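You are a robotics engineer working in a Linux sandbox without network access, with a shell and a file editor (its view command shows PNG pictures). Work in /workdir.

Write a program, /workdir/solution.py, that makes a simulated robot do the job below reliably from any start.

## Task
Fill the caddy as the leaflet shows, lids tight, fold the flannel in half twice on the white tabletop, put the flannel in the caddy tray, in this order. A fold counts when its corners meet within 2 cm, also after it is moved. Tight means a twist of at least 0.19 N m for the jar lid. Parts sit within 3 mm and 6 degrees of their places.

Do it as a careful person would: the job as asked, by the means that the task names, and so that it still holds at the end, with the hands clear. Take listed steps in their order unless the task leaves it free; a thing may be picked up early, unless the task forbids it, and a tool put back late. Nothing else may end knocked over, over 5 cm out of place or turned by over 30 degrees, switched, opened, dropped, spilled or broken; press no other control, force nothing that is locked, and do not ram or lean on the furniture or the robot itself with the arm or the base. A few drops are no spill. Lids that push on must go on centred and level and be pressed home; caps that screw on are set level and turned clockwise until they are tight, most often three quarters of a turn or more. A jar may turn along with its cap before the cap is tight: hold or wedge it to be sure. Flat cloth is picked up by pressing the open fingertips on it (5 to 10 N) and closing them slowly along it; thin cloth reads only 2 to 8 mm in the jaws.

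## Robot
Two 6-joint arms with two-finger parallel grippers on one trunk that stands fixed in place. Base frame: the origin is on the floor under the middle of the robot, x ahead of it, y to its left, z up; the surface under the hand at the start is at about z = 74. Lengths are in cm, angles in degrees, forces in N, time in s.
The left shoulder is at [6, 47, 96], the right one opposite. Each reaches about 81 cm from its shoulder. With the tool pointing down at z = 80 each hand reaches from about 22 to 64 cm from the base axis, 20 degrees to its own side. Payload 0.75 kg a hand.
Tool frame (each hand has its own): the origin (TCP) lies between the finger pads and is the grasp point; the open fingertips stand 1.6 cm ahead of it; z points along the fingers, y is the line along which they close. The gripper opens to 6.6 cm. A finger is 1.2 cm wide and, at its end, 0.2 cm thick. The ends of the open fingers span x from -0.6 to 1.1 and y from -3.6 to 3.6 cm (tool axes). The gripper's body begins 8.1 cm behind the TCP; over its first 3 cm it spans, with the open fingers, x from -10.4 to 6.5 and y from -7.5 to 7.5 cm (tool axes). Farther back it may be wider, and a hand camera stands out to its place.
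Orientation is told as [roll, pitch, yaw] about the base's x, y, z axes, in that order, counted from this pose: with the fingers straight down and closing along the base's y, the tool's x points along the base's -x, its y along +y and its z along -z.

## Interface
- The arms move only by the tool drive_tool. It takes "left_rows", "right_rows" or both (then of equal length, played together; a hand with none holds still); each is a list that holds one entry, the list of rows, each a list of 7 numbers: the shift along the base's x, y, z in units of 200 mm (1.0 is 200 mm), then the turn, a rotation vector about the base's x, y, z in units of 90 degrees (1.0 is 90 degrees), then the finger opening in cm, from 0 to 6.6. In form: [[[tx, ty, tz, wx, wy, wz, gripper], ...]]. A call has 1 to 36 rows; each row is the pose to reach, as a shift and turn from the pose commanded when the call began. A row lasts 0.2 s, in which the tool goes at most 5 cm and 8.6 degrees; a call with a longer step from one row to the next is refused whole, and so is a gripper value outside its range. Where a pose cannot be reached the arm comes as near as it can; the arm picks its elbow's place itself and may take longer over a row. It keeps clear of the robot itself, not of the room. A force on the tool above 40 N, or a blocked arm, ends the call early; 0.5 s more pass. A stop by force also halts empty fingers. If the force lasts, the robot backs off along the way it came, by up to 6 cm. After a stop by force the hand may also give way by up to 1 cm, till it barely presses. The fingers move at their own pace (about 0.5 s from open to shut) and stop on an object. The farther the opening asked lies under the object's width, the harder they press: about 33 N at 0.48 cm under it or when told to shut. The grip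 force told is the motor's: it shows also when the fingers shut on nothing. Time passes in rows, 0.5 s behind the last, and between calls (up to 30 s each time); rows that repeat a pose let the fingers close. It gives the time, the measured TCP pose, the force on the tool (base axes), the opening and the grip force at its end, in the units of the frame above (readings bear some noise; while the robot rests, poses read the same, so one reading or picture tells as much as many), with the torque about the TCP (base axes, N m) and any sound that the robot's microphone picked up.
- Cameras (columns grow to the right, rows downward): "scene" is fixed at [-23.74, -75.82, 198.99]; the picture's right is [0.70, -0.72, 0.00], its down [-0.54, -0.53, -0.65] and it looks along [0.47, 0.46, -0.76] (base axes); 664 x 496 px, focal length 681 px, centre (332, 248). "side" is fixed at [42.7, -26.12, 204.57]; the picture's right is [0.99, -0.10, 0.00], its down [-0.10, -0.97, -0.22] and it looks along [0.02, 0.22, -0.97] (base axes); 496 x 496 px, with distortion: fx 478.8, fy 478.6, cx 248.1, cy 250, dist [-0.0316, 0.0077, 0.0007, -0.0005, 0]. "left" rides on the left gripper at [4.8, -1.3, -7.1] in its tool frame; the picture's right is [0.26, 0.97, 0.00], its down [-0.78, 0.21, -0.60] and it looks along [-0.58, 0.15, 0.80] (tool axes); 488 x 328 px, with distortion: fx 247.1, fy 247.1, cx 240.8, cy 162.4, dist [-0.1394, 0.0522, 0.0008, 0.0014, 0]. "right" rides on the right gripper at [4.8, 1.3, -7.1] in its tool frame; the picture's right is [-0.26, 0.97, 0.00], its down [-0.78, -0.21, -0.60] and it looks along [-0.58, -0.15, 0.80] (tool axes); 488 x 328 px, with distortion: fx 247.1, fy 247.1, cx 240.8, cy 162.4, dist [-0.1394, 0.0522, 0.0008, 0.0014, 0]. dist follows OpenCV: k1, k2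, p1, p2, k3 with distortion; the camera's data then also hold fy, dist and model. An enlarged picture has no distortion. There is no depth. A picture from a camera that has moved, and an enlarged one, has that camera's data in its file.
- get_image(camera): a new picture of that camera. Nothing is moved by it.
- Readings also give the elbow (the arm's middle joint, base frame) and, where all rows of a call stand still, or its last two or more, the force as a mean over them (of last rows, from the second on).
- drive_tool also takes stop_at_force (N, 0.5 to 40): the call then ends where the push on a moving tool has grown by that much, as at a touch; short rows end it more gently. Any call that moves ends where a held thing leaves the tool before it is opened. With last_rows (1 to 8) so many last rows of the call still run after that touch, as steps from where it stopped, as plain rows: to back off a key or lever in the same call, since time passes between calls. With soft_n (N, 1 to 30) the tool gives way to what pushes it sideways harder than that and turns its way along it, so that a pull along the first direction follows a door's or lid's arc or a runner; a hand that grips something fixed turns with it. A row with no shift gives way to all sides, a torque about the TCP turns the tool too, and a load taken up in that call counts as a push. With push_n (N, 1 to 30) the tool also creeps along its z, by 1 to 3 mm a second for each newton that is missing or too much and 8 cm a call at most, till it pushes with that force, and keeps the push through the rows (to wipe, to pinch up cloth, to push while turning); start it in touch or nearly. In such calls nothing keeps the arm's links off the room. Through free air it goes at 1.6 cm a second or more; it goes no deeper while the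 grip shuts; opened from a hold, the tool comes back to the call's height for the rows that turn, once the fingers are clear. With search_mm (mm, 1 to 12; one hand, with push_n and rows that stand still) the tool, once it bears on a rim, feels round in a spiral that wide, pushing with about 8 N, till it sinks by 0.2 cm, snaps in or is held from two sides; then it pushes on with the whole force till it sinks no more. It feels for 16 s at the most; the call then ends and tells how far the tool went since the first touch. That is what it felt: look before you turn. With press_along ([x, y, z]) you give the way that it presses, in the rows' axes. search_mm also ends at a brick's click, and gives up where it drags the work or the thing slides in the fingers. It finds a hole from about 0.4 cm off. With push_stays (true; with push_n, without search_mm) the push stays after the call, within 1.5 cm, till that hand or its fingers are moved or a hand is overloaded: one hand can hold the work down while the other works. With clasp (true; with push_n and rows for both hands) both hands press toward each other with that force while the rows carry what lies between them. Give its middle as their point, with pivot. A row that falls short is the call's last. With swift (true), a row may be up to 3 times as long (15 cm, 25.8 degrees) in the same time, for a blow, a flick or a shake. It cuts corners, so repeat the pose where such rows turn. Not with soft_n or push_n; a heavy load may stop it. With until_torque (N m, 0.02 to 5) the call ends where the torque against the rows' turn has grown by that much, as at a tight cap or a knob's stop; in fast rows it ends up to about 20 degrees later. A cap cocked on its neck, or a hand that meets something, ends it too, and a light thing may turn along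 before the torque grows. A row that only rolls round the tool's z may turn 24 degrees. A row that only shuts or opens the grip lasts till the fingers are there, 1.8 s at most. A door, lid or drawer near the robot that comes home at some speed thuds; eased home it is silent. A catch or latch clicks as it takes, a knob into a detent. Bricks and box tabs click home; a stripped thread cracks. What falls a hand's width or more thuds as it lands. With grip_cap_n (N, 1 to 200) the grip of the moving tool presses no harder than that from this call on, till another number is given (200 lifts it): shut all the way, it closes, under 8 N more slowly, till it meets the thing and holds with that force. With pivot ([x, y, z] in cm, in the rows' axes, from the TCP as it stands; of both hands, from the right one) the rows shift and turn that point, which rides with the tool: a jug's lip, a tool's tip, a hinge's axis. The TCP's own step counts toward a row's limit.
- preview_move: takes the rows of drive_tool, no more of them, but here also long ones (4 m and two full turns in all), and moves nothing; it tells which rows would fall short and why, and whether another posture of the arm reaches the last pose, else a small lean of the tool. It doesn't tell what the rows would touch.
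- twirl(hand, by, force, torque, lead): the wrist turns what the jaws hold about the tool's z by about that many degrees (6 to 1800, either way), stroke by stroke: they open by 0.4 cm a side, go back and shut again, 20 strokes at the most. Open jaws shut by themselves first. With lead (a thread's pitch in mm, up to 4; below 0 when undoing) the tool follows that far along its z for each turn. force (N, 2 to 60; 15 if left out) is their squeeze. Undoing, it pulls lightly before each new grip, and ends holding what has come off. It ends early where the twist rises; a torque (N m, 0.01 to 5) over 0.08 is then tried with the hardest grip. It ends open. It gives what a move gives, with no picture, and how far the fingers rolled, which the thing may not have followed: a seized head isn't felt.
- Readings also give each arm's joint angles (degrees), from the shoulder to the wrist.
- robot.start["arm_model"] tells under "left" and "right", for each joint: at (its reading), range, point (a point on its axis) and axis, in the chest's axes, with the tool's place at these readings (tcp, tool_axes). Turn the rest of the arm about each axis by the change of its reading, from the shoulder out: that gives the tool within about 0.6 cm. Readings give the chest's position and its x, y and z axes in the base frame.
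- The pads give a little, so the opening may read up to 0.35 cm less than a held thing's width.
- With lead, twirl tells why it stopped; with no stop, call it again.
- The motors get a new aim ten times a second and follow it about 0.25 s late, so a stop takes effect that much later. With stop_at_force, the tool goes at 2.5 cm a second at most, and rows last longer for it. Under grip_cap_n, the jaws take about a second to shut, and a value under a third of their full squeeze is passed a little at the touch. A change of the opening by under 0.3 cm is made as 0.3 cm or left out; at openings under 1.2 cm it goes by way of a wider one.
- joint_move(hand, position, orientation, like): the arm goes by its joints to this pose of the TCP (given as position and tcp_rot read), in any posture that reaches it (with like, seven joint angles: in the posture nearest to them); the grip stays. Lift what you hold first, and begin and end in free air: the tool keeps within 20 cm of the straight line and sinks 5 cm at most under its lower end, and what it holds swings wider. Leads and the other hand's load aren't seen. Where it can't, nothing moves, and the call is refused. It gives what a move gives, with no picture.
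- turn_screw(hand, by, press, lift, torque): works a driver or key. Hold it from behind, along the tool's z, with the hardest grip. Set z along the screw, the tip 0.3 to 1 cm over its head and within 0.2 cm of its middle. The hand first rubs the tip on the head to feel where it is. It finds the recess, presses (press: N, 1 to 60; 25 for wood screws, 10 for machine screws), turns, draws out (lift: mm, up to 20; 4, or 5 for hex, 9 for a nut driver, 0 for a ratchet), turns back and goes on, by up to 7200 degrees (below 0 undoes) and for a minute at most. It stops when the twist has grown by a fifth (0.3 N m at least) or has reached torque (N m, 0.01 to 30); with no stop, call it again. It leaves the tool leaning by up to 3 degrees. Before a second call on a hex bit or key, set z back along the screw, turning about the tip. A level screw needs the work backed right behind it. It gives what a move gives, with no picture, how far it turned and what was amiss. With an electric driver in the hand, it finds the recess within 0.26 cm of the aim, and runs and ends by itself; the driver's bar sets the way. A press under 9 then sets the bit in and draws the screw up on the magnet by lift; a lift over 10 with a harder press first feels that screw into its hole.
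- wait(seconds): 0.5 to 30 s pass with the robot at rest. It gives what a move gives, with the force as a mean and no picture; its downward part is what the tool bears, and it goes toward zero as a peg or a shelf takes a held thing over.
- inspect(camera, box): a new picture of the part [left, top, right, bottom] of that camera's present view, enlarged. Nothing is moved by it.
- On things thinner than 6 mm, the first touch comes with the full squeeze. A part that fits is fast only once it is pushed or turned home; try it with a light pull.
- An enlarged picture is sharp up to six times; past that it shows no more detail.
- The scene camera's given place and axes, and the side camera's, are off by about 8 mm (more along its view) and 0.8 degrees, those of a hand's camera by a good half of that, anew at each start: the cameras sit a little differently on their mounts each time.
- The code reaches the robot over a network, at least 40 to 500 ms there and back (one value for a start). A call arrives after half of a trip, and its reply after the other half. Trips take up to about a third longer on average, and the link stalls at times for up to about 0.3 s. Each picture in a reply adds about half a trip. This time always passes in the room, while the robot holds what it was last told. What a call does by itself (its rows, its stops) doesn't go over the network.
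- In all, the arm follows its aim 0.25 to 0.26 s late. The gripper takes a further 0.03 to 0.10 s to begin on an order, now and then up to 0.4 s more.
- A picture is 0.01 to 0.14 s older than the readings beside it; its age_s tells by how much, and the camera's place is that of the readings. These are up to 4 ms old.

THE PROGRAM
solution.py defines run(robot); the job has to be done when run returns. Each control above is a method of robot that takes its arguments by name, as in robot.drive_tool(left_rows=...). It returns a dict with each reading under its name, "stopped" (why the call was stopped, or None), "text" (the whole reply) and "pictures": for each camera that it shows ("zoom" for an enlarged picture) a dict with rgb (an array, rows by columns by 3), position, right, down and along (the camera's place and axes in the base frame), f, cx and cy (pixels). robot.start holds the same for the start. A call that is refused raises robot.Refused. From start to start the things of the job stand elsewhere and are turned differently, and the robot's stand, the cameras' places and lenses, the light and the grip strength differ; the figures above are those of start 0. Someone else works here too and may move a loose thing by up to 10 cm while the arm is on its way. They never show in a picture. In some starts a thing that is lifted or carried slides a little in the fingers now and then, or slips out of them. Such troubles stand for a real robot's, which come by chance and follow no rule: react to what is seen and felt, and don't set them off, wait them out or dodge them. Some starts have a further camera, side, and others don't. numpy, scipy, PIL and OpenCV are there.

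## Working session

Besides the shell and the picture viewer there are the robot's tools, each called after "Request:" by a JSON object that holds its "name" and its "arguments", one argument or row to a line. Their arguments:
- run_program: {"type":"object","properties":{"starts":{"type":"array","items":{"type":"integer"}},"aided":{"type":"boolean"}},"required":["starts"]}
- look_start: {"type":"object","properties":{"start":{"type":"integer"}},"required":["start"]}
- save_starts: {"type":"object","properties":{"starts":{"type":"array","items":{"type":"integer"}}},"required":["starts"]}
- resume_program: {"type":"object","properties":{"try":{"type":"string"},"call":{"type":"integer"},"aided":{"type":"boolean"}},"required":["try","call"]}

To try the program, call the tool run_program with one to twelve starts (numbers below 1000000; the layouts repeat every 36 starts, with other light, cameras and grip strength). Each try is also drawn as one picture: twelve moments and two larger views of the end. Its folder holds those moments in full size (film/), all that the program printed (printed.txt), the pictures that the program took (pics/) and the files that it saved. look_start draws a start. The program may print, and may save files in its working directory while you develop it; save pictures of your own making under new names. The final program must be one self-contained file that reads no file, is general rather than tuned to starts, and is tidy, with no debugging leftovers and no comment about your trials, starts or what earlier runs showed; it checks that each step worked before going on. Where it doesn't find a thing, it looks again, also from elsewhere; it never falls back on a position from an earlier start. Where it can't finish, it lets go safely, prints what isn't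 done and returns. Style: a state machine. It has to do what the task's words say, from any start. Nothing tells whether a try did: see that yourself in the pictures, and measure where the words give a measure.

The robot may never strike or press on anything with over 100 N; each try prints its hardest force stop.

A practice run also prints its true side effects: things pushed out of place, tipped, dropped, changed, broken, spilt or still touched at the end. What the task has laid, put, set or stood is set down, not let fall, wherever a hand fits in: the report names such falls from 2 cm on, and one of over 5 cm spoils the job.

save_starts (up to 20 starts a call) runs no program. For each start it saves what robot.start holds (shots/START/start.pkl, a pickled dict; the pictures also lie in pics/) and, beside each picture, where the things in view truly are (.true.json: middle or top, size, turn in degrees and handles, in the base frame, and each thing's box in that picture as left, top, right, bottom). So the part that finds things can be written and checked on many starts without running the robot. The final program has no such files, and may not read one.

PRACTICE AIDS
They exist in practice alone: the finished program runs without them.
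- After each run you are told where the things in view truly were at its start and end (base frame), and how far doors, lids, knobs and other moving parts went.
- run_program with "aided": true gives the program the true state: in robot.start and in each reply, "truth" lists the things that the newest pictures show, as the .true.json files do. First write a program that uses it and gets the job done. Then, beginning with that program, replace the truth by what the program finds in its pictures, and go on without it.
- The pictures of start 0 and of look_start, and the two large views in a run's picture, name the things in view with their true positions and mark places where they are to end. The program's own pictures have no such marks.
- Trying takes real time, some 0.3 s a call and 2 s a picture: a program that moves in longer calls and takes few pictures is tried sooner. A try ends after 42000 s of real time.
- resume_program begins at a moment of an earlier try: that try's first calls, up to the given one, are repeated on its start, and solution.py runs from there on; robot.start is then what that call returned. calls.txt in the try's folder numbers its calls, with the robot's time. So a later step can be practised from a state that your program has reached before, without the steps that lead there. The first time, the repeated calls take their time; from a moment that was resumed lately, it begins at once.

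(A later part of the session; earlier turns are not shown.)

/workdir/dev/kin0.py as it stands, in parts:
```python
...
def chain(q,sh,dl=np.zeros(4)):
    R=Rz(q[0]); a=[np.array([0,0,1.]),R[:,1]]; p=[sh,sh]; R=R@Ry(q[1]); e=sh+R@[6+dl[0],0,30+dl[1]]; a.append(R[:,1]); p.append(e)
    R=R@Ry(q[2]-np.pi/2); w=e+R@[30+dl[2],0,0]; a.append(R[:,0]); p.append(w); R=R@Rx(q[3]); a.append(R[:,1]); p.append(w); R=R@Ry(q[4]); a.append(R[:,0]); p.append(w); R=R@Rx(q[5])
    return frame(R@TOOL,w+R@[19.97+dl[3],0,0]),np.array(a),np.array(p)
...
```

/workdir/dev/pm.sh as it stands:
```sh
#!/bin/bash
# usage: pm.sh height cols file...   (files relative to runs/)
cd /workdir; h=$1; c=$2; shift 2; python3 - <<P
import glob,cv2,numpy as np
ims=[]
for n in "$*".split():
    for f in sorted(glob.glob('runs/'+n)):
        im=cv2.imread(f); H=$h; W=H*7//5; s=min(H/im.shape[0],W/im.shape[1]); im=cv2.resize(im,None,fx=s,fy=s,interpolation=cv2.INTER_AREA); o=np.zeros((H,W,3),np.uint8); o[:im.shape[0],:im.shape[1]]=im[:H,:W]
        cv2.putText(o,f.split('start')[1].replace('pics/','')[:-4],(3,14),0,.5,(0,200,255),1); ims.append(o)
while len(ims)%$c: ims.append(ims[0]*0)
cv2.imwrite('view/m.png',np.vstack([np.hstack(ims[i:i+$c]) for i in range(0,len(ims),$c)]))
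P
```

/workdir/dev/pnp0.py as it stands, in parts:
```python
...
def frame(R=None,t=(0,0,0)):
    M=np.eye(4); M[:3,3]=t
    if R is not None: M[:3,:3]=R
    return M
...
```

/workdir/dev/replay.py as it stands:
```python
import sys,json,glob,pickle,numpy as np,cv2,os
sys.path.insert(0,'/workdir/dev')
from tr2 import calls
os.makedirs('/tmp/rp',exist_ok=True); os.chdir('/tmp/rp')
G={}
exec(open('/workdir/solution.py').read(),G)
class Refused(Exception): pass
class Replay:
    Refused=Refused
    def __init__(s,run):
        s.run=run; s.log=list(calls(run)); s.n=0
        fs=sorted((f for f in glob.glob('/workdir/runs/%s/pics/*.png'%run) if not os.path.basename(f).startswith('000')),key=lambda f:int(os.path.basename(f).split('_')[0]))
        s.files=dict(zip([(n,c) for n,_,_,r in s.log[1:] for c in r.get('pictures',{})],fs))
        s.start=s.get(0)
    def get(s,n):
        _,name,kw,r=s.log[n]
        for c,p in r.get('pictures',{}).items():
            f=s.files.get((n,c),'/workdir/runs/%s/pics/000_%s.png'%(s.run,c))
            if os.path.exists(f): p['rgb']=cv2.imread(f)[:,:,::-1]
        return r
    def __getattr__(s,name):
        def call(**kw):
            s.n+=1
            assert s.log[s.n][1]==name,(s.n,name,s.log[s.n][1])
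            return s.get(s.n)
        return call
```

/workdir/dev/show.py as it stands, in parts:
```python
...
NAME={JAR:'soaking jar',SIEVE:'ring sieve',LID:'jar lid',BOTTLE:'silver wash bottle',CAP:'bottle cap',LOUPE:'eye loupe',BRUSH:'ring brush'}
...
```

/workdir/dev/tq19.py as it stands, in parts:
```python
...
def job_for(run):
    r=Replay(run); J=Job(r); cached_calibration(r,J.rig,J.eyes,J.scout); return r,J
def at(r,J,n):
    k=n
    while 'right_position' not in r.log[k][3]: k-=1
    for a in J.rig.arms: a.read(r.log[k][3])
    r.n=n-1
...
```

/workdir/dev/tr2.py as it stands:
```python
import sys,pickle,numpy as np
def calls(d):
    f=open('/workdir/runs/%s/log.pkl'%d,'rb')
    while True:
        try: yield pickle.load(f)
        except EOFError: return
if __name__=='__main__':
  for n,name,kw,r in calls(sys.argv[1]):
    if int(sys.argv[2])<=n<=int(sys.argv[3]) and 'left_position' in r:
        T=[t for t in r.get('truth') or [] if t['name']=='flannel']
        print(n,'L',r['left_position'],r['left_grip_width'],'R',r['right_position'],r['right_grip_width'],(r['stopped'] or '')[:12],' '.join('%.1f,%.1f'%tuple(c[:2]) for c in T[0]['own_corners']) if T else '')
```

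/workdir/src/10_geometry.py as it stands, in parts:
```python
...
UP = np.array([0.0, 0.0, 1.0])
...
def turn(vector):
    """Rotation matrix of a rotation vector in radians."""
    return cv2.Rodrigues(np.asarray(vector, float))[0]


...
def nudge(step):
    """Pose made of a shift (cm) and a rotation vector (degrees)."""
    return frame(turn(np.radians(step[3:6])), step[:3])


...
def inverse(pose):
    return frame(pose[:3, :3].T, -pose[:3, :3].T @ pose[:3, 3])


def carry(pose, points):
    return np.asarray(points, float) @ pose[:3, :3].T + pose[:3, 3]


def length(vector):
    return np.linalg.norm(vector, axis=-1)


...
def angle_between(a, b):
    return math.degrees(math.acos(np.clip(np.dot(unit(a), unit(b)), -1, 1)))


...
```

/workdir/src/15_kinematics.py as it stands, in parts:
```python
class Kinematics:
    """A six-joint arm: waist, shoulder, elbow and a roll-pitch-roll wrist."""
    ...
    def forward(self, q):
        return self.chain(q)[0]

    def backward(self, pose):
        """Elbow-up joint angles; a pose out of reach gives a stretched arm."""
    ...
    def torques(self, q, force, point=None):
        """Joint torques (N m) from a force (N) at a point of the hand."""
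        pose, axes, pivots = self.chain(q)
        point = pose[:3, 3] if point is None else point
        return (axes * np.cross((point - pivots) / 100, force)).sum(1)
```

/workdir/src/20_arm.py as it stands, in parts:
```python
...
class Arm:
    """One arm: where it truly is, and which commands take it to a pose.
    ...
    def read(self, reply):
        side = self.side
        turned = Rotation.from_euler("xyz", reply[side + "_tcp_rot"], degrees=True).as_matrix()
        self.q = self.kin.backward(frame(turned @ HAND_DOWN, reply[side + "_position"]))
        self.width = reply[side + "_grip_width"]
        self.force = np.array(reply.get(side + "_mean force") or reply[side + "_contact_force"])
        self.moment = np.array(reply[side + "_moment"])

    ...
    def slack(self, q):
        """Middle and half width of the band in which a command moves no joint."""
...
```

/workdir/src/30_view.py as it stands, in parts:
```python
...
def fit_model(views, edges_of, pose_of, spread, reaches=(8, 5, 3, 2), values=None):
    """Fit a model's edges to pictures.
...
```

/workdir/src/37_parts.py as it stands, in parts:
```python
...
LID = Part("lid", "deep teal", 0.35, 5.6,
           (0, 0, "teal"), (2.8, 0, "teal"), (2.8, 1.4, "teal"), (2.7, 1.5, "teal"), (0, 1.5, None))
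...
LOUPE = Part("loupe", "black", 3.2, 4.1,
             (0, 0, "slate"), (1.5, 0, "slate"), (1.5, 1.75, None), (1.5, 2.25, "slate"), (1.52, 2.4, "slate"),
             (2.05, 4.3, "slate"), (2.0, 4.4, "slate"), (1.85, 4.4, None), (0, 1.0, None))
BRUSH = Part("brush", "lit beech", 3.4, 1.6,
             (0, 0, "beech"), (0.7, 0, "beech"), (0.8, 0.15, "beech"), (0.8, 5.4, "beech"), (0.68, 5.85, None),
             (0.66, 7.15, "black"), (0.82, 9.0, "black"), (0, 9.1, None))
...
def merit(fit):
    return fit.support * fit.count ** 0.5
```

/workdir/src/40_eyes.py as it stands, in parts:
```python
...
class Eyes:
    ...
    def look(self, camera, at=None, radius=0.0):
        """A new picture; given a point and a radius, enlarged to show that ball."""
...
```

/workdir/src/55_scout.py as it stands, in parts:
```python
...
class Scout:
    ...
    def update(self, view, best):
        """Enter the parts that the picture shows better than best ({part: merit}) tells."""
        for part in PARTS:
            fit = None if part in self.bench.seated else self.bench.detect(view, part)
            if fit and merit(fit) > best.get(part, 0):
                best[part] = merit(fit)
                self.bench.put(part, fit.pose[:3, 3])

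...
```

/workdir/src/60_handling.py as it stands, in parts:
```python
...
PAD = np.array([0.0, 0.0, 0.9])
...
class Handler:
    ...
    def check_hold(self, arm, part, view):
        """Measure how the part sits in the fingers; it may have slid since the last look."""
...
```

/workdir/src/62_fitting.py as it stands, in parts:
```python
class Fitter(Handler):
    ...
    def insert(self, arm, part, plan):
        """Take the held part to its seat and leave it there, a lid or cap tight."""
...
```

```bash
cd /workdir && R=161_start10028; dev/pm.sh 328 3 $R/051* $R/052*.jpg $R/053*.jpg $R/061*.jpg $R/067*.jpg $R/069*.jpg 2>/dev/null || dev/pm.sh 328 3 $R/051*.jpg $R/052*.jpg $R/053*.jpg $R/061*.jpg $R/067*.jpg $R/069*.jpg; python3 - <<'E'
import sys; sys.path.insert(0,'/workdir/dev')
from tr2 import calls
for n,name,kw,r in calls('161_start10028'):
    if 338<=n<=350 or 385<=n<=421:
        t=[x for x in r.get('truth') or [] if x['name']=='eye loupe']
        print(n,name[:5],len(kw.get('right_rows',[[]])[0]),r.get('right_position',''),r.get('right_contact_force',''),r.get('right_grip_width',''),[(x['centre'],x['tilt'],x['foot_top_z']) for x in t if name!='drive_tool'])
E
```

```text
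338 drive 2 [26.21, 0.53, 79.29] [2.0, 4.8, 0.6] 3.92 []
339 drive 3 [26.18, 0.46, 81.7] [1.7, 3.3, -5.1] 3.92 []
340 get_i 0    [([26.4, 0.2, 78.7], 0, [76.5, 80.9])]
341 drive 24 [29.42, -43.57, 91.94] [6.9, 1.2, -1.7] 3.92 []
342 get_i 0    [([29.4, -43.8, 89.2], 1, [86.9, 91.4])]
343 drive 6 [29.41, -43.6, 84.19] [2.0, -0.1, 3.9] 3.92 []
344 get_i 0    [([29.4, -43.7, 81.4], 0, [79.2, 83.6])]
345 drive 2 [29.32, -43.63, 82.86] [1.6, -0.7, 3.9] 3.92 []
346 drive 3 [29.33, -43.68, 82.32] [1.8, 0.8, 3.0] 3.92 []
347 drive 3 [29.21, -43.76, 82.27] [3.9, 1.7, -3.8] 3.92 []
348 drive 5 [29.45, -43.67, 81.69] [2.2, 1.9, 11.5] 3.88 []
349 drive 4 [29.1, -43.75, 83.54] [-1.3, -0.1, -6.9] 3.88 []
350 get_i 0    [([28.9, -43.9, 80.9], 6, [78.4, 83.4])]
385 drive 3 [25.64, 0.11, 80.81] [0.0, 0.1, -6.2] 3.7 []
386 get_i 0    [([25.9, 0.0, 78.4], 0, [76.2, 80.6])]
387 drive 25 [29.18, -43.84, 91.21] [4.7, 1.4, -0.8] 3.7 []
388 get_i 0    [([29.2, -43.8, 89.1], 1, [86.8, 91.3])]
389 drive 5 [29.29, -44.02, 83.45] [1.4, 0.1, 3.6] 3.7 []
390 get_i 0    [([29.4, -43.9, 81.3], 0, [79.1, 83.5])]
391 drive 2 [29.33, -43.77, 82.16] [1.7, 0.1, 4.3] 3.7 []
392 drive 3 [29.3, -43.89, 81.55] [2.2, 0.7, 3.5] 3.7 []
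393 drive 3 [29.19, -44.05, 81.58] [7.2, 0.3, -4.5] 3.7 []
394 drive 3 [29.16, -43.92, 81.65] [7.6, 0.4, -3.6] 3.7 []
395 drive 3 [29.28, -43.93, 81.65] [4.0, -0.2, -1.7] 3.7 []
396 drive 3 [29.32, -43.92, 81.72] [4.1, 0.8, -5.8] 3.7 []
397 drive 3 [29.08, -43.95, 81.58] [-4.4, -0.2, 0.7] 3.7 []
398 drive 5 [29.34, -43.94, 81.09] [0.4, 0.0, 14.6] 3.64 []
399 drive 4 [29.04, -43.94, 83.06] [-0.7, 0.8, -6.8] 3.64 []
400 get_i 0    [([28.9, -43.8, 81.1], 4, [78.7, 83.4])]
401 drive 2 [28.96, -43.87, 83.51] [-1.2, -0.4, -6.1] 3.64 []
402 get_i 0    [([28.9, -44.0, 81.5], 6, [79.1, 84.0])]
403 drive 2 [29.3, -43.89, 82.38] [1.7, 1.4, 4.6] 3.64 []
404 drive 3 [29.17, -43.91, 81.72] [1.0, -0.7, 3.7] 3.64 []
405 drive 3 [29.11, -44.02, 81.72] [6.3, 0.6, -3.9] 3.64 []
406 drive 5 [29.25, -43.93, 81.05] [-1.1, 1.1, 14.8] 3.62 []
407 drive 4 [29.08, -43.94, 82.77] [-0.2, -0.9, -6.8] 3.62 []
408 get_i 0    [([29.0, -44.0, 80.8], 7, [78.3, 83.4])]
409 drive 3 [29.25, -44.04, 83.6] [5.7, 1.1, -4.7] 3.62 []
410 get_i 0    [([29.1, -43.9, 81.6], 4, [79.3, 84.0])]
411 drive 2 [29.36, -44.15, 82.24] [2.2, 0.0, 4.8] 3.59 []
412 drive 3 [29.18, -44.27, 81.66] [1.7, -0.6, 3.8] 3.59 []
413 drive 5 [29.35, -44.1, 80.94] [0.0, 1.4, 12.4] 3.58 []
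414 drive 4 [29.48, -43.92, 80.77] [-1.1, 4.2, 17.0] 3.58 []
415 drive 6 [29.73, -43.67, 79.37] [-0.1, 8.5, 23.6] 3.36 []
416 drive 3 [29.74, -43.59, 79.43] [-1.3, 0.8, -0.4] 3.36 []
417 drive 4 [29.63, -43.59, 79.4] [-1.9, 0.5, -1.8] 5.29 []
418 drive 4 [29.43, -43.57, 82.94] [-0.8, -0.1, -5.9] 5.29 []
419 drive 2 [29.14, -43.91, 83.32] [0.0, 0.0, -7.0] 5.29 []
420 drive 2 [29.19, -44.02, 83.36] [0.9, 0.6, -6.2] 6.59 []
421 get_i 0    [([29.7, -43.0, 78.4], 32, [75.3, 81.6])]
```

View /workdir/view/m.png

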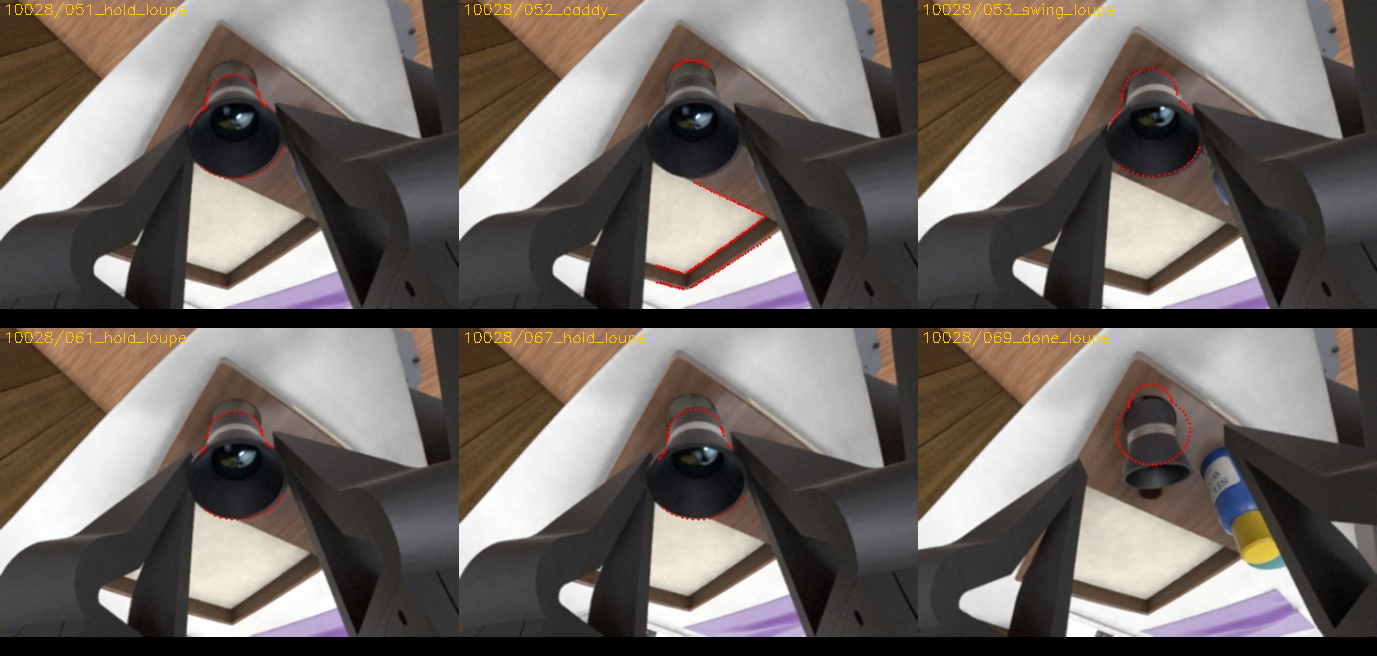

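```bash
cd /workdir && cat dev/tr2.py | head -30; cat > dev/tq27.py <<'E'
# replay a run, and record (q before, q after, lag, last path direction) of free-air moves
import sys; sys.path.insert(0,'/workdir/dev')
from replay import *
globals().update(G)
from multiprocessing import Pool
def one(run):
    L=list(calls(run)); st=L[0][3]; out=[]
    for side in ('left','right'):
        kin=Kinematics(st['arm_model'][side],np.array(st['chest position']))
        A=Arm.__new__(Arm); A.side=side; A.kin=kin; A.read(st)
        for n,name,kw,r in L[1:]:
            if side+'_position' not in r: continue
            q0=A.q; A.read(r)
            if side+'_rows' in kw:
                pose,axes,piv=kin.chain(A.q)
                tau=kin.torques(A.q,A.force)+axes@A.moment
                m,h=A.slack(A.q)
                out.append((side,n,len(kw[side+'_rows'][0]),q0,A.q,tau,m,h,pose[:3,3]))
    return out
if __name__=='__main__':
    runs=[os.path.basename(d) for d in sorted(glob.glob('/workdir/runs/161_*'))]
    np.set_printoptions(precision=2,suppress=True,linewidth=200)
    for run in runs:
        D=[d for d in one(run) if d[0]=='right' and d[2]<=7 and d[8][2]>83]
        dq=np.degrees([d[4]-d[3] for d in D]); tau=np.array([d[5] for d in D]); h=np.degrees([d[7] for d in D]); s=run[-5:]
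        for j in range(6):
            x=tau[:,j]*np.degrees(Arm.GIVE[j])/h[:,j]; p,m=x[dq[:,j]>.3],x[dq[:,j]<-.3]
            s+=' | %5.2f %5.2f'%(np.median(p) if len(p) else 9,np.median(m) if len(m) else 9)
        print(s)
E
python3 dev/tq27.py
```

```text
import sys,pickle,numpy as np
def calls(d):
    f=open('/workdir/runs/%s/log.pkl'%d,'rb')
    while True:
        try: yield pickle.load(f)
        except EOFError: return
if __name__=='__main__':
  for n,name,kw,r in calls(sys.argv[1]):
    if int(sys.argv[2])<=n<=int(sys.argv[3]) and 'left_position' in r:
        T=[t for t in r.get('truth') or [] if t['name']=='flannel']
        print(n,'L',r['left_position'],r['left_grip_width'],'R',r['right_position'],r['right_grip_width'],(r['stopped'] or '')[:12],' '.join('%.1f,%.1f'%tuple(c[:2]) for c in T[0]['own_corners']) if T else '')
10021 |  0.31  0.08 | -0.19  0.35 | -0.47  0.33 |  0.43  0.29 | -1.04 -0.24 |  0.03  0.02
10022 | -0.07  0.01 | -0.27  0.44 | -0.39  0.40 | -0.11  0.06 | -0.29 -0.43 |  0.03 -0.02
10023 | -0.12  0.13 | -0.22  0.35 | -0.37  0.34 | -0.09  0.20 | -0.95 -0.19 | -0.03  0.06
10024 | -0.10 -0.03 | -0.27  0.45 | -0.44  0.41 |  0.10  0.09 | -0.55 -0.25 |  0.03 -0.01
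10025 | -0.11  0.04 | -0.24  0.41 | -0.39  0.45 | -0.16  0.03 | -0.28 -0.19 |  0.05 -0.06
10026 | -0.19  0.02 | -0.26  0.41 | -0.37  0.36 | -0.38 -0.02 | -0.68  0.11 |  0.07 -0.05
10027 |  0.19 -0.20 | -0.28  0.40 | -0.48  0.42 | -0.07  0.06 | -0.62 -0.71 |  0.00 -0.00
10028 | -0.20 -0.02 | -0.29  0.42 | -0.51  0.51 | -0.09  0.15 | -0.14 -0.56 |  0.05 -0.14
10029 | -0.04 -0.01 | -0.24  0.42 | -0.33  0.48 | -0.15  0.19 | -0.44  0.02 |  0.04 -0.04
10030 | -0.13  0.04 | -0.22  0.35 | -0.34  0.34 | -0.07  0.03 | -1.03 -0.02 | -0.02  0.01
10031 | -0.04  0.23 | -0.22  0.40 | -0.44  0.41 | -0.07 -0.03 | -0.73  0.10 |  0.05 -0.04
10032 | -0.05 -0.13 | -0.30  0.47 | -0.47  0.56 | -0.11 -0.05 | -0.28 -0.38 |  0.05 -0.05
```

```bash
cd /workdir && cat > dev/tq27.py <<'E'
import sys; sys.path.insert(0,'/workdir/dev')
from replay import *
globals().update(G)
def one(run,side='right'):
    L=list(calls(run)); st=L[0][3]; out=[]
    kin=Kinematics(st['arm_model'][side],np.array(st['chest position']))
    A=Arm.__new__(Arm); A.side=side; A.kin=kin; A.read(st); C=kin.forward(A.q+A.slack(A.q)[0])
    for n,name,kw,r in L[1:]:
        if side+'_position' not in r: continue
        if r['stopped'] or 'out of reach' in r['text']: break
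        q0=A.q; A.read(r)
        if side+'_rows' in kw:
            P=[C]+[frame(turn(np.radians(np.array(w[3:6])*90))@C[:3,:3],C[:3,3]+20*np.array(w[:3])) for w in kw[side+'_rows'][0]]; C=P[-1]
            m,h=A.slack(A.q)
            out.append(dict(n=n,P=P,q0=q0,q=A.q,m=m,h=h,F=A.force,pos=kin.forward(A.q)[:3,3],w=A.width))
    return A,out
if __name__=='__main__':
    np.set_printoptions(precision=2,suppress=True,linewidth=200)
    for run in [os.path.basename(d) for d in sorted(glob.glob('/workdir/runs/%s*'%sys.argv[1]))]:
        A,D=one(run); D=[d for d in D if d['F'][2]<6.5 and d['pos'][2]>79 and len(d['P'])<9]
        Q=[np.array([A.kin.backward(p) for p in d['P']]) for d in D]
        mono=np.array([(np.abs(np.sign(np.diff(q,axis=0)).sum(0))==len(q)-1) for q in Q]); dq=np.array([d['q']-d['q0'] for d in D]); ok=mono&(np.abs(dq)>np.radians(.12)); sg=np.sign(dq)
        M,H,q=(np.array([d[k] for d in D]) for k in 'mhq')
        def res(v):
            c=np.array([A.kin.backward(frame(turn(np.radians(v[3:6]))@d['P'][-1][:3,:3],d['P'][-1][:3,3]+v[:3])) for d in D])
            return np.degrees(c-q-M*v[6:12]-H*sg*v[12:18])*ok
        v0=np.r_[np.zeros(6),np.ones(12)]
        v=least_squares(lambda v:np.r_[res(v).ravel(),.02*(v-v0)],v0,loss='soft_l1',f_scale=.05,max_nfev=10).x
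        print(run[-5:],len(D),'off',v[:3],'sag',v[7:11],'fric',v[12:],'rms',np.sqrt((res(v)**2).sum(0)/ok.sum(0)))
E
python3 dev/tq27.py 161
```

```text
10021 126 off [ 0.18  0.12 -0.44] sag [0.59 2.32 3.36 2.85] fric [0.95 1.   0.77 0.91 1.04 0.54] rms [0.18 0.37 0.51 0.24 0.41 0.24]
10022 122 off [-0.03 -0.04 -0.21] sag [ 1.04  1.12  1.84 -3.63] fric [ 0.67  1.09  1.   -0.03  0.96  0.2 ] rms [0.13 0.26 0.3  0.16 0.25 0.26]
10023 165 off [-0.15 -0.03 -0.21] sag [1.15 0.11 2.3  4.18] fric [0.88 1.04 0.75 0.62 0.81 0.79] rms [0.19 0.16 0.26 0.27 0.28 0.22]
10024 120 off [ 0.15  0.09 -0.04] sag [1.09 1.86 4.23 2.46] fric [0.28 1.07 1.18 0.09 0.65 0.02] rms [0.13 0.17 0.31 0.17 0.26 0.22]
10025 117 off [-0.08 -0.02 -0.15] sag [1.16 0.47 1.53 2.75] fric [0.34 1.02 1.06 0.32 0.81 0.44] rms [0.14 0.17 0.24 0.17 0.29 0.3 ]
10026 122 off [-0.09  0.   -0.19] sag [1.18 0.51 1.26 2.72] fric [0.59 1.05 1.01 0.08 0.96 0.6 ] rms [0.18 0.19 0.16 0.26 0.25 0.35]
10027 168 off [ 0.05 -0.02 -0.16] sag [1.16 0.91 3.67 2.63] fric [0.44 0.95 1.35 0.26 1.16 0.45] rms [0.14 0.28 0.49 0.22 0.34 0.26]
10028 141 off [-0.08 -0.04 -0.15] sag [1.05 0.66 2.75 1.39] fric [0.5  0.99 1.38 0.25 0.88 0.21] rms [0.17 0.17 0.2  0.21 0.24 0.34]
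10029 132 off [ 0.01  0.03 -0.07] sag [ 1.19  1.18 10.42  0.03] fric [0.48 1.1  1.1  0.2  0.87 0.27] rms [0.22 0.32 0.32 0.31 0.3  0.34]
10030 126 off [ 0.08  0.16 -0.17] sag [1.   1.44 4.6  2.88] fric [0.86 0.99 0.83 0.27 1.08 0.49] rms [0.17 0.15 0.28 0.19 0.24 0.27]
10031 124 off [ 0.06  0.15 -0.22] sag [ 1.02  1.23 -1.7   4.45] fric [ 0.61  1.1   0.77 -0.6   0.38  0.21] rms [0.15 0.16 0.27 0.27 0.28 0.28]
10032 137 off [ 0.01  0.12 -0.22] sag [1.   1.25 3.23 2.57] fric [ 0.64  1.    1.3   0.1   1.26 -0.17] rms [0.16 0.1  0.18 0.23 0.23 0.34]
```

```bash
cd /workdir && cat > dev/tq28.py <<'E'
import sys; sys.path.insert(0,'/workdir/dev')
from replay import *
globals().update(G)
def one(run,side='right'):
    L=list(calls(run)); st=L[0][3]; out=[]
    kin=Kinematics(st['arm_model'][side],np.array(st['chest position']))
    A=Arm.__new__(Arm); A.side=side; A.kin=kin; A.read(st)
    for n,name,kw,r in L[1:]:
        if side+'_position' not in r: continue
        q0=A.q; A.read(r)
        if side+'_rows' in kw:
            m,h=A.slack(q0); C=kin.forward(q0+m)
            c=np.array([q0+m]+[kin.backward(frame(turn(np.radians(np.array(w[3:6])*90))@C[:3,:3],C[:3,3]+20*np.array(w[:3]))) for w in kw[side+'_rows'][0]])
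            out.append(dict(n=n,rows=len(c)-1,dc=np.degrees(c[-1]-c[0]-(A.slack(A.q)[0]-m)),last=np.degrees(c[-1]-c[-2]),dq=np.degrees(A.q-q0),h=np.degrees(h),m=np.degrees(m),F=A.force,pos=kin.forward(A.q)[:3,3],step=length(kin.forward(A.q)[:3,3]-kin.forward(q0)[:3,3]),stop=r['stopped'],q=A.q))
    return out
if __name__=='__main__':
    np.set_printoptions(precision=2,suppress=True,linewidth=200); ALL=[[] for j in range(6)]
    for run in [os.path.basename(d) for d in sorted(glob.glob('/workdir/runs/%s*'%sys.argv[1]))]:
        D=one(run); s=run[-5:]
        for j in range(6):
            R=[((b['dc'][j]-b['dq'][j])*np.sign(b['dq'][j])/2,b['h'][j],b['m'][j]) for a,b in zip(D,D[1:]) if b['step']<1 and max(a['F'][2],b['F'][2])<6.5 and a['dq'][j]*b['dq'][j]<0 and min(abs(a['dq'][j]),abs(b['dq'][j]))>.05 and a['last'][j]*a['dq'][j]>0 and b['rows']==3]
            R=np.array(R).reshape(-1,3); ALL[j]+=list(R); s+=' | %2d %s'%(len(R),np.percentile(R[:,0]/R[:,1],[20,50,80]) if len(R) else '')
        print(s)
    for j in (1,2):
        R=np.array(ALL[j]); R=R[np.argsort(np.abs(R[:,2]))]
        print(j,[np.median(x,0).round(2).tolist() for x in np.array_split(R,7)])
    if len(sys.argv)>2:
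        for d in one(sys.argv[2]):
            if int(sys.argv[3])<=d['n']<=int(sys.argv[4]): print(d['n'],'dc',d['dc'],'dq',d['dq'],'h',d['h'],d['F'])
E
python3 dev/tq28.py 161 161_start10028 391 399
```

```text
10021 |  4 [0.2  0.25 0.35] | 11 [0.8  0.9  0.93] | 18 [-0.04  0.37  0.66] | 20 [-0.47 -0.09  0.53] | 13 [-0.6  -0.05  0.54] | 23 [-0.2   0.06  0.37]
10022 |  3 [0.42 0.44 0.58] |  5 [0.91 0.93 0.95] |  7 [-0.12  0.65  0.72] | 12 [-0.37 -0.12  0.23] |  9 [-0.81 -0.32  0.06] |  9 [-0.56 -0.25  0.54]
10023 |  5 [0.49 0.67 0.76] | 10 [0.8  0.9  0.95] | 19 [0.21 0.43 0.74] | 17 [-0.44  0.46  0.68] | 16 [-0.65 -0.05  0.58] | 20 [-0.42  0.23  0.73]
10024 |  7 [0.35 0.49 0.64] |  3 [0.88 0.88 0.97] | 11 [0.59 0.75 0.92] | 11 [-0.27  0.15  0.66] | 17 [-0.27  0.19  0.6 ] | 16 [-0.15  0.13  0.67]
10025 | 12 [0.09 0.56 0.66] |  5 [0.85 0.88 0.94] | 16 [0.16 0.52 0.85] | 20 [-0.43  0.02  0.43] | 12 [-0.37  0.07  0.49] | 17 [-0.34  0.02  0.3 ]
10026 |  5 [0.38 0.61 0.76] |  3 [0.9  0.91 0.94] | 13 [0.46 0.71 0.81] |  9 [0.08 0.48 0.67] |  9 [0.1  0.26 0.42] | 15 [-0.35 -0.13  0.43]
10027 |  6 [0.22 0.44 0.54] | 15 [0.65 0.83 0.89] | 20 [0.01 0.61 0.77] | 10 [-0.18  0.25  0.71] | 22 [-0.35  0.08  0.47] | 27 [0.   0.35 0.6 ]
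10028 |  8 [-0.2  -0.02  0.57] | 12 [0.65 0.82 0.89] |  3 [0.7  0.82 1.13] | 15 [-0.28  0.08  0.49] | 17 [-0.17  0.17  0.65] | 19 [-0.77  0.12  0.68]
10029 |  6 [0.22 0.45 0.57] |  4 [0.9  0.92 0.96] |  9 [0.13 0.59 0.75] | 11 [0.11 0.34 0.67] |  7 [-0.07  0.26  0.76] |  8 [-0.62 -0.25  0.25]
10030 |  1 [0.82 0.82 0.82] | 10 [0.87 0.93 0.95] | 22 [0.23 0.5  0.74] | 12 [-0.3  -0.02  0.26] | 16 [-0.42  0.04  0.43] | 13 [-0.53 -0.    0.59]
10031 |  2 [-0.08  0.22  0.53] |  6 [0.82 0.89 0.94] |  9 [0.02 0.36 0.54] | 13 [0.18 0.54 0.59] | 10 [-0.81  0.09  0.53] | 14 [-0.28  0.42  0.63]
10032 |  2 [0.21 0.22 0.22] |  8 [0.14 0.85 0.91] | 11 [0.56 0.64 0.76] | 14 [0.07 0.52 0.66] | 17 [-0.35  0.11  0.58] | 25 [-0.39  0.13  0.56]
1 [[0.39, 0.48, -0.51], [0.62, 0.66, -0.83], [0.75, 0.81, -1.08], [0.75, 0.87, -1.18], [0.77, 0.88, -1.2], [0.74, 0.88, -1.21], [0.82, 0.93, -1.29]]
2 [[0.26, 0.34, -0.32], [0.19, 0.36, -0.35], [0.2, 0.37, -0.37], [0.22, 0.38, -0.38], [0.1, 0.38, -0.39], [0.24, 0.39, -0.4], [0.18, 0.4, -0.41]]
391 dc [ 0.33  2.9   0.51  0.34 -3.13 -0.03] dq [ 0.65  2.65  0.66 -0.01 -3.41  0.51] h [0.14 0.46 0.3  0.15 0.18 0.16] [1.7 0.1 4.3]
392 dc [-0.52  1.03  0.36  0.32 -1.3  -0.55] dq [-0.62  1.33  0.23  0.74 -1.31 -1.44] h [0.14 0.47 0.29 0.15 0.18 0.16] [2.2 0.7 3.5]
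393 dc [-0.04 -0.93  0.11 -0.3   0.35  0.44] dq [-0.18 -0.14  0.08 -0.37  0.29  0.72] h [0.14 0.47 0.28 0.15 0.18 0.16] [ 7.2  0.3 -4.5]
394 dc [ 0.28 -0.22  0.07  0.3  -0.36 -0.32] dq [ 0.15 -0.29  0.16  0.36 -0.11 -0.54] h [0.14 0.47 0.28 0.15 0.18 0.16] [ 7.6  0.4 -3.6]
395 dc [-0.17 -0.05 -0.4  -0.3   0.05  0.32] dq [ 0.05 -0.03  0.04 -0.21 -0.41  0.23] h [0.14 0.47 0.28 0.15 0.18 0.16] [ 4.  -0.2 -1.7]
396 dc [-0.11 -0.03 -0.17  0.16  0.38  0.05] dq [ 0.04 -0.2   0.04 -0.05 -0.07  0.38] h [0.14 0.47 0.28 0.15 0.18 0.16] [ 4.1  0.8 -5.8]
397 dc [-0.08  0.95 -0.09  0.15  0.28 -0.33] dq [-0.04  0.35 -0.01  0.05  0.47 -0.09] h [0.14 0.47 0.28 0.15 0.18 0.16] [-4.4 -0.2  0.7]
398 dc [-0.05  1.84  0.89  0.01 -2.58 -0.11] dq [-0.06  1.25 -0.04  0.09 -1.56 -0.15] h [0.14 0.47 0.28 0.15 0.18 0.16] [ 0.4  0.  14.6]
399 dc [ 0.03 -5.28 -2.05 -0.02  6.1   0.07] dq [-0.19 -4.26 -0.79  0.29  5.57 -0.63] h [0.14 0.47 0.28 0.15 0.18 0.16] [-0.7  0.8 -6.8]
```

```bash
cd /workdir && cat > dev/tq29.py <<'E'
import glob,re,collections,numpy as np,sys
np.set_printoptions(precision=2,suppress=True,linewidth=200)
num=lambda s:np.array(re.findall(r'-?\d+\.?\d*',s),float)
S=collections.defaultdict(list)
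for f in sorted(sum((glob.glob('/workdir/runs/%s_*/debug.txt'%r) for r in sys.argv[1:]),[])):
    seq=[]
    for l in open(f):
        w=l.split()
        if l.startswith('pick right'):
            if seq and part in('loupe','brush','lid'): print(f[14:28],part,*seq,'-> back')
            part=w[2]; y=num(l)[3]; R=np.array([[np.cos(y),np.sin(y)],[-np.sin(y),np.cos(y)]]); seq=[]; n=0
        if l.startswith(('enter','touch')):
            v=num(l); seq.append('%s %.2f %s F%s'%(l[0],v[1],R@v[2:4],np.r_[R@v[5:7],v[7]].round())); last=(v[1],*(R@v[2:4]),v[7])
        if l.startswith('low'): n+=1
        if l.startswith('down'):
            v=num(l)
            if n==1: S[part].append([*last,v[0],*(R@v[2:4]),*(R@v[5:7]),v[7]])
            elif part in('loupe','brush'): print(f[14:28],part,*seq,'| down',v[0],R@v[2:4],v[7])
            seq=[]
        if l.startswith('seated'): seq=[]
for k,v in S.items():
    v=np.array(v); print(k,len(v),'\n mean',v.mean(0),'\n std ',v.std(0),'\n max ',np.abs(v).max(0))
E
python3 dev/tq29.py 145 146 147 156 161 | cut -c1-420
```

```text
145_start3603/ lid e 0.84 [ 0.33 -0.07] F[-9.  0. 36.] e 0.85 [ 0.21 -0.05] F[-10.  -1.  38.] -> back
145_start3607/ brush e 0.73 [-0.03  0.11] F[ 1. -7. 17.] e -0.02 [ 0.04 -0.11] F[-0.  1.  4.] | down 0.32 [ 0.04 -0.1 ] 12.4
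145_start3614/ loupe e 0.45 [ 0.43 -0.42] F[-1. -2.  9.] e 0.40 [ 0.29 -0.21] F[-1. -1. 11.] e 0.50 [ 0.24 -0.06] F[-1. -1. 11.] e 0.49 [ 0.02 -0.  ] F[ 1.  0. 14.] e 0.50 [0.13 0.09] F[-1. -1. 13.] e 0.39 [ 0.15 -0.18] F[-2. -0. 12.] -> back
146_start3610/ loupe e 0.73 [-0.06 -0.02] F[ 2.  4. 22.] e 0.04 [-0.07  0.14] F[-2.  0.  5.] | down 0.14 [-0.08  0.07] 8.1
146_start3610/ brush e 0.50 [-0.13  0.26] F[ 1. -2. 15.] e 0.03 [-0.08  0.08] F[0. 3. 4.] | down 0.03 [0.06 0.06] 9.9
146_start3626/ brush e 0.54 [-0.   -0.12] F[ 1.  5. 18.] e 0.47 [ 0.   -0.09] F[ 0.  3. 18.] e -0.03 [0.16 0.06] F[-0. -1.  4.] | down -0.01 [-0.03  0.11] 5.9
156_start10011 loupe e 0.74 [0.06 0.02] F[ 1.  4. 24.] e 0.77 [ 0.03 -0.04] F[ 1.  4. 22.] e 0.78 [ 0.01 -0.15] F[ 2.  7. 24.] e 0.86 [-0.28 -0.21] F[ 2.  7. 23.] e -0.02 [0.08 0.1 ] F[-0. -2.  4.] | down 0.25 [ 0.05 -0.05] 15.1
156_start10011 brush e 0.58 [-0.16  0.12] F[ 1. -2. 17.] e 0.45 [0.04 0.05] F[ 1. -3. 17.] e 0.51 [ 0.08 -0.02] F[ 2. -3. 17.] e 0.57 [-0.2   0.11] F[ 3. -4. 17.] e 0.52 [0.03 0.13] F[ 2. -3. 17.] e 0.04 [ 0.15 -0.13] F[-1.  2.  4.] | down 0.31 [0.1  0.07] 20.6
156_start10015 brush e 0.72 [-0.37  0.13] F[-0. -3. 16.] e 0.49 [-0.6  -0.02] F[-3. -2. 10.] e 0.44 [-0.62  0.08] F[-3. -0. 11.] e 0.33 [-0.52  0.06] F[-1. -1.  8.] e 0.23 [-0.24  0.07] F[-0. -4.  6.] | down -0.21 [-0.29 -0.17] 4.4
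161_start10023 lid e 0.67 [0.33 0.06] F[-1. -0. 13.] -> back
161_start10023 brush t 0.24 [0.05 0.01] F[ 0. -1.  9.] t 0.23 [0.03 0.06] F[1. 1. 8.] e 0.55 [0.12 0.06] F[-1.  0. 12.] t 0.08 [ 0.12 -0.  ] F[1. 2. 4.] e 0.03 [0.1  0.01] F[2. 0. 4.] | down 0.16 [0.14 0.04] 11.9
161_start10027 loupe t 0.51 [-0.06 -0.01] F[ 5. -5.  8.] t 0.63 [-0.09  0.06] F[-2.  3. 12.] t 0.42 [ 0.12 -0.03] F[ 4. -5. 10.] t 0.06 [-0.02 -0.1 ] F[-2.  2.  3.] e 0.02 [-0.01 -0.09] F[ 4. -7.  3.] | down 0.33 [-0.04  0.01] 13.4
161_start10028 loupe t 0.20 [ 0.21 -0.17] F[ 3. -1. 12.] -> back
161_start10028 loupe t 0.25 [ 0.08 -0.09] F[ 0. -0. 15.] t 0.13 [ 0.14 -0.1 ] F[ 1.  1. 15.] t 0.06 [ 0.26 -0.11] F[ 1.  1. 12.] e 0.24 [ 0.49 -0.15] F[ 3.  3. 17.] | down 0.41 [ 0.85 -0.27] 23.6
161_start10032 brush t 0.36 [ 0.  -0.1] F[-1.  3. 13.] t 0.41 [-0.   -0.13] F[ 0. -1. 13.] t 0.03 [0.07 0.04] F[ 1. -2.  4.] e -0.00 [0.1  0.07] F[1. 0. 4.] | down 0.23 [0.06 0.08] 15.9
jar 49 
 mean [-0.04 -0.02  0.01  3.37  0.31  0.07 -0.01 -2.02 -0.17 16.42] 
 std  [0.11 0.07 0.04 0.54 0.11 0.06 0.05 3.02 1.39 3.12] 
 max  [ 0.47  0.15  0.11  4.6   0.59  0.2   0.11 11.11  6.17 23.6 ]
sieve 52 
 mean [-0.04 -0.03  0.    3.65 -0.02 -0.01 -0.    1.49  0.02  3.69] 
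 std  [0.1  0.08 0.05 0.79 0.1  0.09 0.07 1.64 0.6  0.66] 
 max  [0.39 0.21 0.15 6.4  0.38 0.27 0.26 6.95 1.57 5.2 ]
bottle 51 
 mean [ 0.    0.05 -0.01  3.35  0.14  0.07 -0.02 -0.06 -0.24 12.41] 
 std  [0.07 0.05 0.06 0.65 0.07 0.05 0.05 3.19 1.67 3.06] 
 max  [ 0.16  0.15  0.14  5.    0.31  0.17  0.12  9.43  5.16 21.1 ]
cap 52 
 mean [ 0.01 -0.    0.01  4.51  0.2   0.12 -0.02 -1.9  -0.13 16.97] 
 std  [0.1  0.09 0.04 1.74 0.07 0.06 0.04 3.81 1.46 1.66] 
 max  [ 0.26  0.21  0.1  11.1   0.34  0.26  0.12 11.55  6.26 21.8 ]
loupe 48 
 mean [ 0.01  0.05 -0.05  3.59  0.23  0.08 -0.05 -0.22  0.04 14.78] 
 std  [0.07 0.05 0.06 0.88 0.06 0.08 0.06 1.79 4.01 2.77] 
 max  [ 0.28  0.22  0.24  5.2   0.37  0.21  0.2   4.82 14.44 20.7 ]
brush 43 
 mean [-0.01  0.01 -0.02  3.55  0.16  0.04 -0.03  0.03 -0.36 13.06] 
 std  [0.09 0.07 0.06 0.77 0.06 0.08 0.06 2.66 1.7  2.69] 
 max  [ 0.17  0.21  0.18  5.    0.26  0.17  0.17 12.27  4.01 18.2 ]
```

```bash
cd /workdir && cat > dev/tq30.py <<'E'
import sys; sys.path.insert(0,'/workdir/dev')
from tq19 import *
G['show']=lambda *a:None
def test(run,part,holds,swings):
    r,J=job_for(run); F=J.fitter; R=J.rig.right; d=G['dbg']; G['dbg']=lambda *a:None
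    at(r,J,holds[0]); F.held=inverse(R.pose)@frame(None,carry(R.pose,PAD)-(part.hold+.7)*UP); F.held[1,3]=0
    for n in holds: at(r,J,n); F.check_hold(R,part,J.eyes.look('right'))
    G['dbg']=d; h=F.held
    for n in swings:
        at(r,J,n); view=J.eyes.look('right'); before=R.pose@h; pivot=frame(R.pose[:3,:3],carry(before,part.pivot*UP))
        t=[x['tilt'] for x in r.log[n][3]['truth'] if x['name']==NAME[part]]
        for spread in ([.001,.001,.001,.01,2.],[.1,.05,.15,.7,2.]):
            fits=[fit_model([view],part.edges,lambda v,a=a: pivot@nudge([*v[:4],a+v[4],0])@inverse(pivot)@before,spread,(4,3,2)) for a in range(-15,16,3)]
            A=np.arange(-15,16,3)+[f.values[4] for f in fits]; k=np.argmax([merit(f)-.03*abs(a) for a,f in zip(A,fits)])
            print(run[-5:],part.name,n,'true',t,'est %.1f'%A[k],'tilt %.1f'%angle_between(fits[k].pose[:3,2],UP),fits[k].values[:4].round(2),'%.2f'%fits[k].support,fits[k].count,'|',' '.join('%.0f:%.1f'%(a,merit(f)) for a,f in zip(A,fits)))
def pics(run,a,b): return [n for n,name,_,_ in calls(run) if name=='get_image' and a<=n<=b]
test('161_start10028',LOUPE,(340,342,344),(344,350))
test('161_start10028',LOUPE,(386,388,390),(400,402,408,410))
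test('156_start10015',BRUSH,(420,423,425),(425,436,448))
p=pics('161_start10023',195,211); test('161_start10023',LID,p[-4:-1],p[-1:])
E
python3 dev/tq30.py; grep -h "^swing" runs/161_*/debug.txt | cut -c1-34 | tr '\n' ';'
```

```text
10028 loupe 344 true [0] est -0.3 tilt 0.4 [ 0.  0.  0. -0.] 0.80 44 | -14:1.2 -13:1.5 -9:0.8 -1:5.0 -0:5.3 0:5.2 0:5.1 1:5.2 9:1.4 11:1.2 14:0.3
10028 loupe 344 true [0] est -0.4 tilt 0.5 [-0.   -0.    0.01 -0.05] 0.80 44 | -14:1.0 -13:1.7 -9:2.5 -4:3.2 -0:5.3 0:5.2 0:5.1 4:3.7 9:1.7 11:1.4 14:1.1
10028 loupe 350 true [6] est 4.4 tilt 4.6 [ 0. -0. -0.  0.] 0.52 28 | -13:1.5 -12:1.3 -9:0.8 -5:1.0 -2:1.7 -0:2.0 4:2.7 5:2.6 6:1.7 12:0.5 15:0.4
10028 loupe 350 true [6] est 6.8 tilt 7.1 [-0.05 -0.01 -0.03 -0.12] 0.53 29 | -14:2.3 -13:2.3 -9:1.4 -5:1.7 -2:2.5 -0:2.6 5:2.5 6:2.4 7:2.8 11:1.3 14:1.4
10028 loupe 400 true [4] est -2.8 tilt 3.0 [ 0.  0.  0. -0.] 0.49 25 | -14:1.7 -13:1.4 -9:1.3 -5:1.8 -3:2.5 -1:1.7 2:1.4 6:1.3 7:1.3 12:0.2 15:0.2
10028 loupe 400 true [4] est -1.0 tilt 1.6 [-0.03  0.03 -0.01 -0.29] 0.54 25 | -15:1.5 -13:1.4 -9:1.6 -5:2.5 -2:2.6 -1:2.7 3:2.8 7:1.9 8:1.4 11:1.1 15:0.4
10028 loupe 402 true [6] est -2.5 tilt 0.9 [-0.  0. -0. -0.] 0.41 21 | -14:1.5 -13:1.2 -9:1.5 -5:1.4 -3:1.9 -1:1.2 3:1.7 4:1.8 9:0.6 11:0.3 15:0.2
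10028 loupe 402 true [6] est 3.5 tilt 6.9 [-0.    0.02 -0.16 -0.15] 0.58 28 | -15:2.0 -13:1.7 -9:1.5 -5:1.5 -2:1.9 1:2.3 4:3.1 4:2.1 7:0.8 11:0.7 15:0.4
10028 loupe 408 true [7] est 2.2 tilt 4.3 [-0.  0. -0. -0.] 0.51 25 | -14:1.0 -13:0.7 -9:0.9 -6:0.7 -2:1.6 1:2.2 2:2.6 5:1.6 6:1.6 12:0.3 15:0.2
10028 loupe 408 true [7] est 3.0 tilt 5.2 [-0.02  0.03 -0.07 -0.28] 0.54 26 | -14:1.2 -13:1.6 -9:0.7 -6:1.8 -2:2.5 0:1.9 3:2.8 5:1.8 8:1.6 11:1.9 15:0.2
10028 loupe 410 true [4] est 0.1 tilt 3.0 [ 0.  0.  0. -0.] 0.43 20 | -14:1.0 -13:0.7 -9:0.8 -5:0.7 -2:1.5 0:1.9 3:1.6 5:1.1 10:0.3 13:1.0 14:1.0
10028 loupe 410 true [4] est -2.2 tilt 5.3 [ 0.    0.01  0.07 -0.06] 0.46 22 | -14:1.3 -13:1.6 -9:0.7 -6:1.7 -2:2.1 -1:2.0 3:1.3 6:1.2 9:1.0 13:1.0 14:0.9
10015 brush 425 true [0] est 0.0 tilt 2.1 [ 0.  0. -0. -0.] 0.91 21 | -15:0.0 -12:0.0 -9:0.0 -6:0.0 -0:4.2 0:4.2 0:3.3 6:0.4 10:0.5 11:0.4 15:0.0
10015 brush 425 true [0] est 0.0 tilt 2.0 [ 0.    0.   -0.01 -0.03] 0.91 21 | -15:0.0 -12:0.0 -9:0.0 -6:0.0 -1:4.0 0:4.2 2:1.7 5:0.4 9:0.8 11:0.3 15:0.1
10015 brush 436 true [6] est -4.1 tilt 5.9 [-0. -0. -0.  0.] 0.70 14 | -15:0.0 -12:0.1 -9:0.1 -4:1.7 -4:2.6 -2:0.7 3:0.2 6:0.1 9:0.2 11:0.0 15:0.0
10015 brush 436 true [6] est -3.7 tilt 5.6 [-0.02 -0.02 -0.05  0.26] 0.84 16 | -15:0.0 -12:0.1 -9:0.1 -5:3.4 -4:3.4 -1:0.8 3:0.1 6:0.1 9:0.2 11:0.2 15:0.0
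10015 brush 448 true [29] est 0.0 tilt 2.3 [0. 0. 0. 0.] 0.00 0 | -15:0.1 -12:0.1 -9:0.0 -6:0.0 -3:0.0 0:0.0 3:0.0 6:0.0 9:0.0 11:0.0 15:0.0
10015 brush 448 true [29] est 0.0 tilt 2.3 [0. 0. 0. 0.] 0.00 0 | -15:0.2 -12:0.1 -9:0.0 -6:0.0 -3:0.0 0:0.0 3:0.0 6:0.0 9:0.0 11:0.0 15:0.0
10023 lid 211 true [9] est 7.1 tilt 6.1 [ 0.  0.  0. -0.] 0.91 53 | -15:0.1 -12:0.0 -9:0.0 -6:0.1 -1:0.6 3:2.1 7:6.7 8:6.7 8:6.0 8:6.0 14:1.0
10023 lid 211 true [9] est 11.1 tilt 10.2 [-0.05  0.   -0.09 -0.25] 0.98 57 | -15:0.1 -12:0.2 -8:0.4 -5:2.0 -2:2.3 1:2.7 5:6.3 8:6.8 10:7.3 11:7.4 12:7.4
swing jar [-0.83] 0.47 67 [(np.flo;swing lid [7.61] 0.91 53 [(np.floa;swing brush [0.09] 0.94 32 [(np.fl;swing brush [1.28] 0.82 28 [(np.fl;swing bottle [1.73] 0.51 39 [(np.f;swing loupe [-0.66] 0.53 27 [(np.f;swing loupe [-0.32] 0.5 25 [(np.fl;swing loupe [-0.38] 0.41 20 [(np.f;swing loupe [5.18] 0.52 29 [(np.fl;swing loupe [-3.26] 0.49 25 [(np.f;swing loupe [5.34] 0.5 24 [(np.flo;swing brush [0.26] 1.0 23 [(np.flo;swing brush [0.14] 1.0 23 [(np.flo;
```

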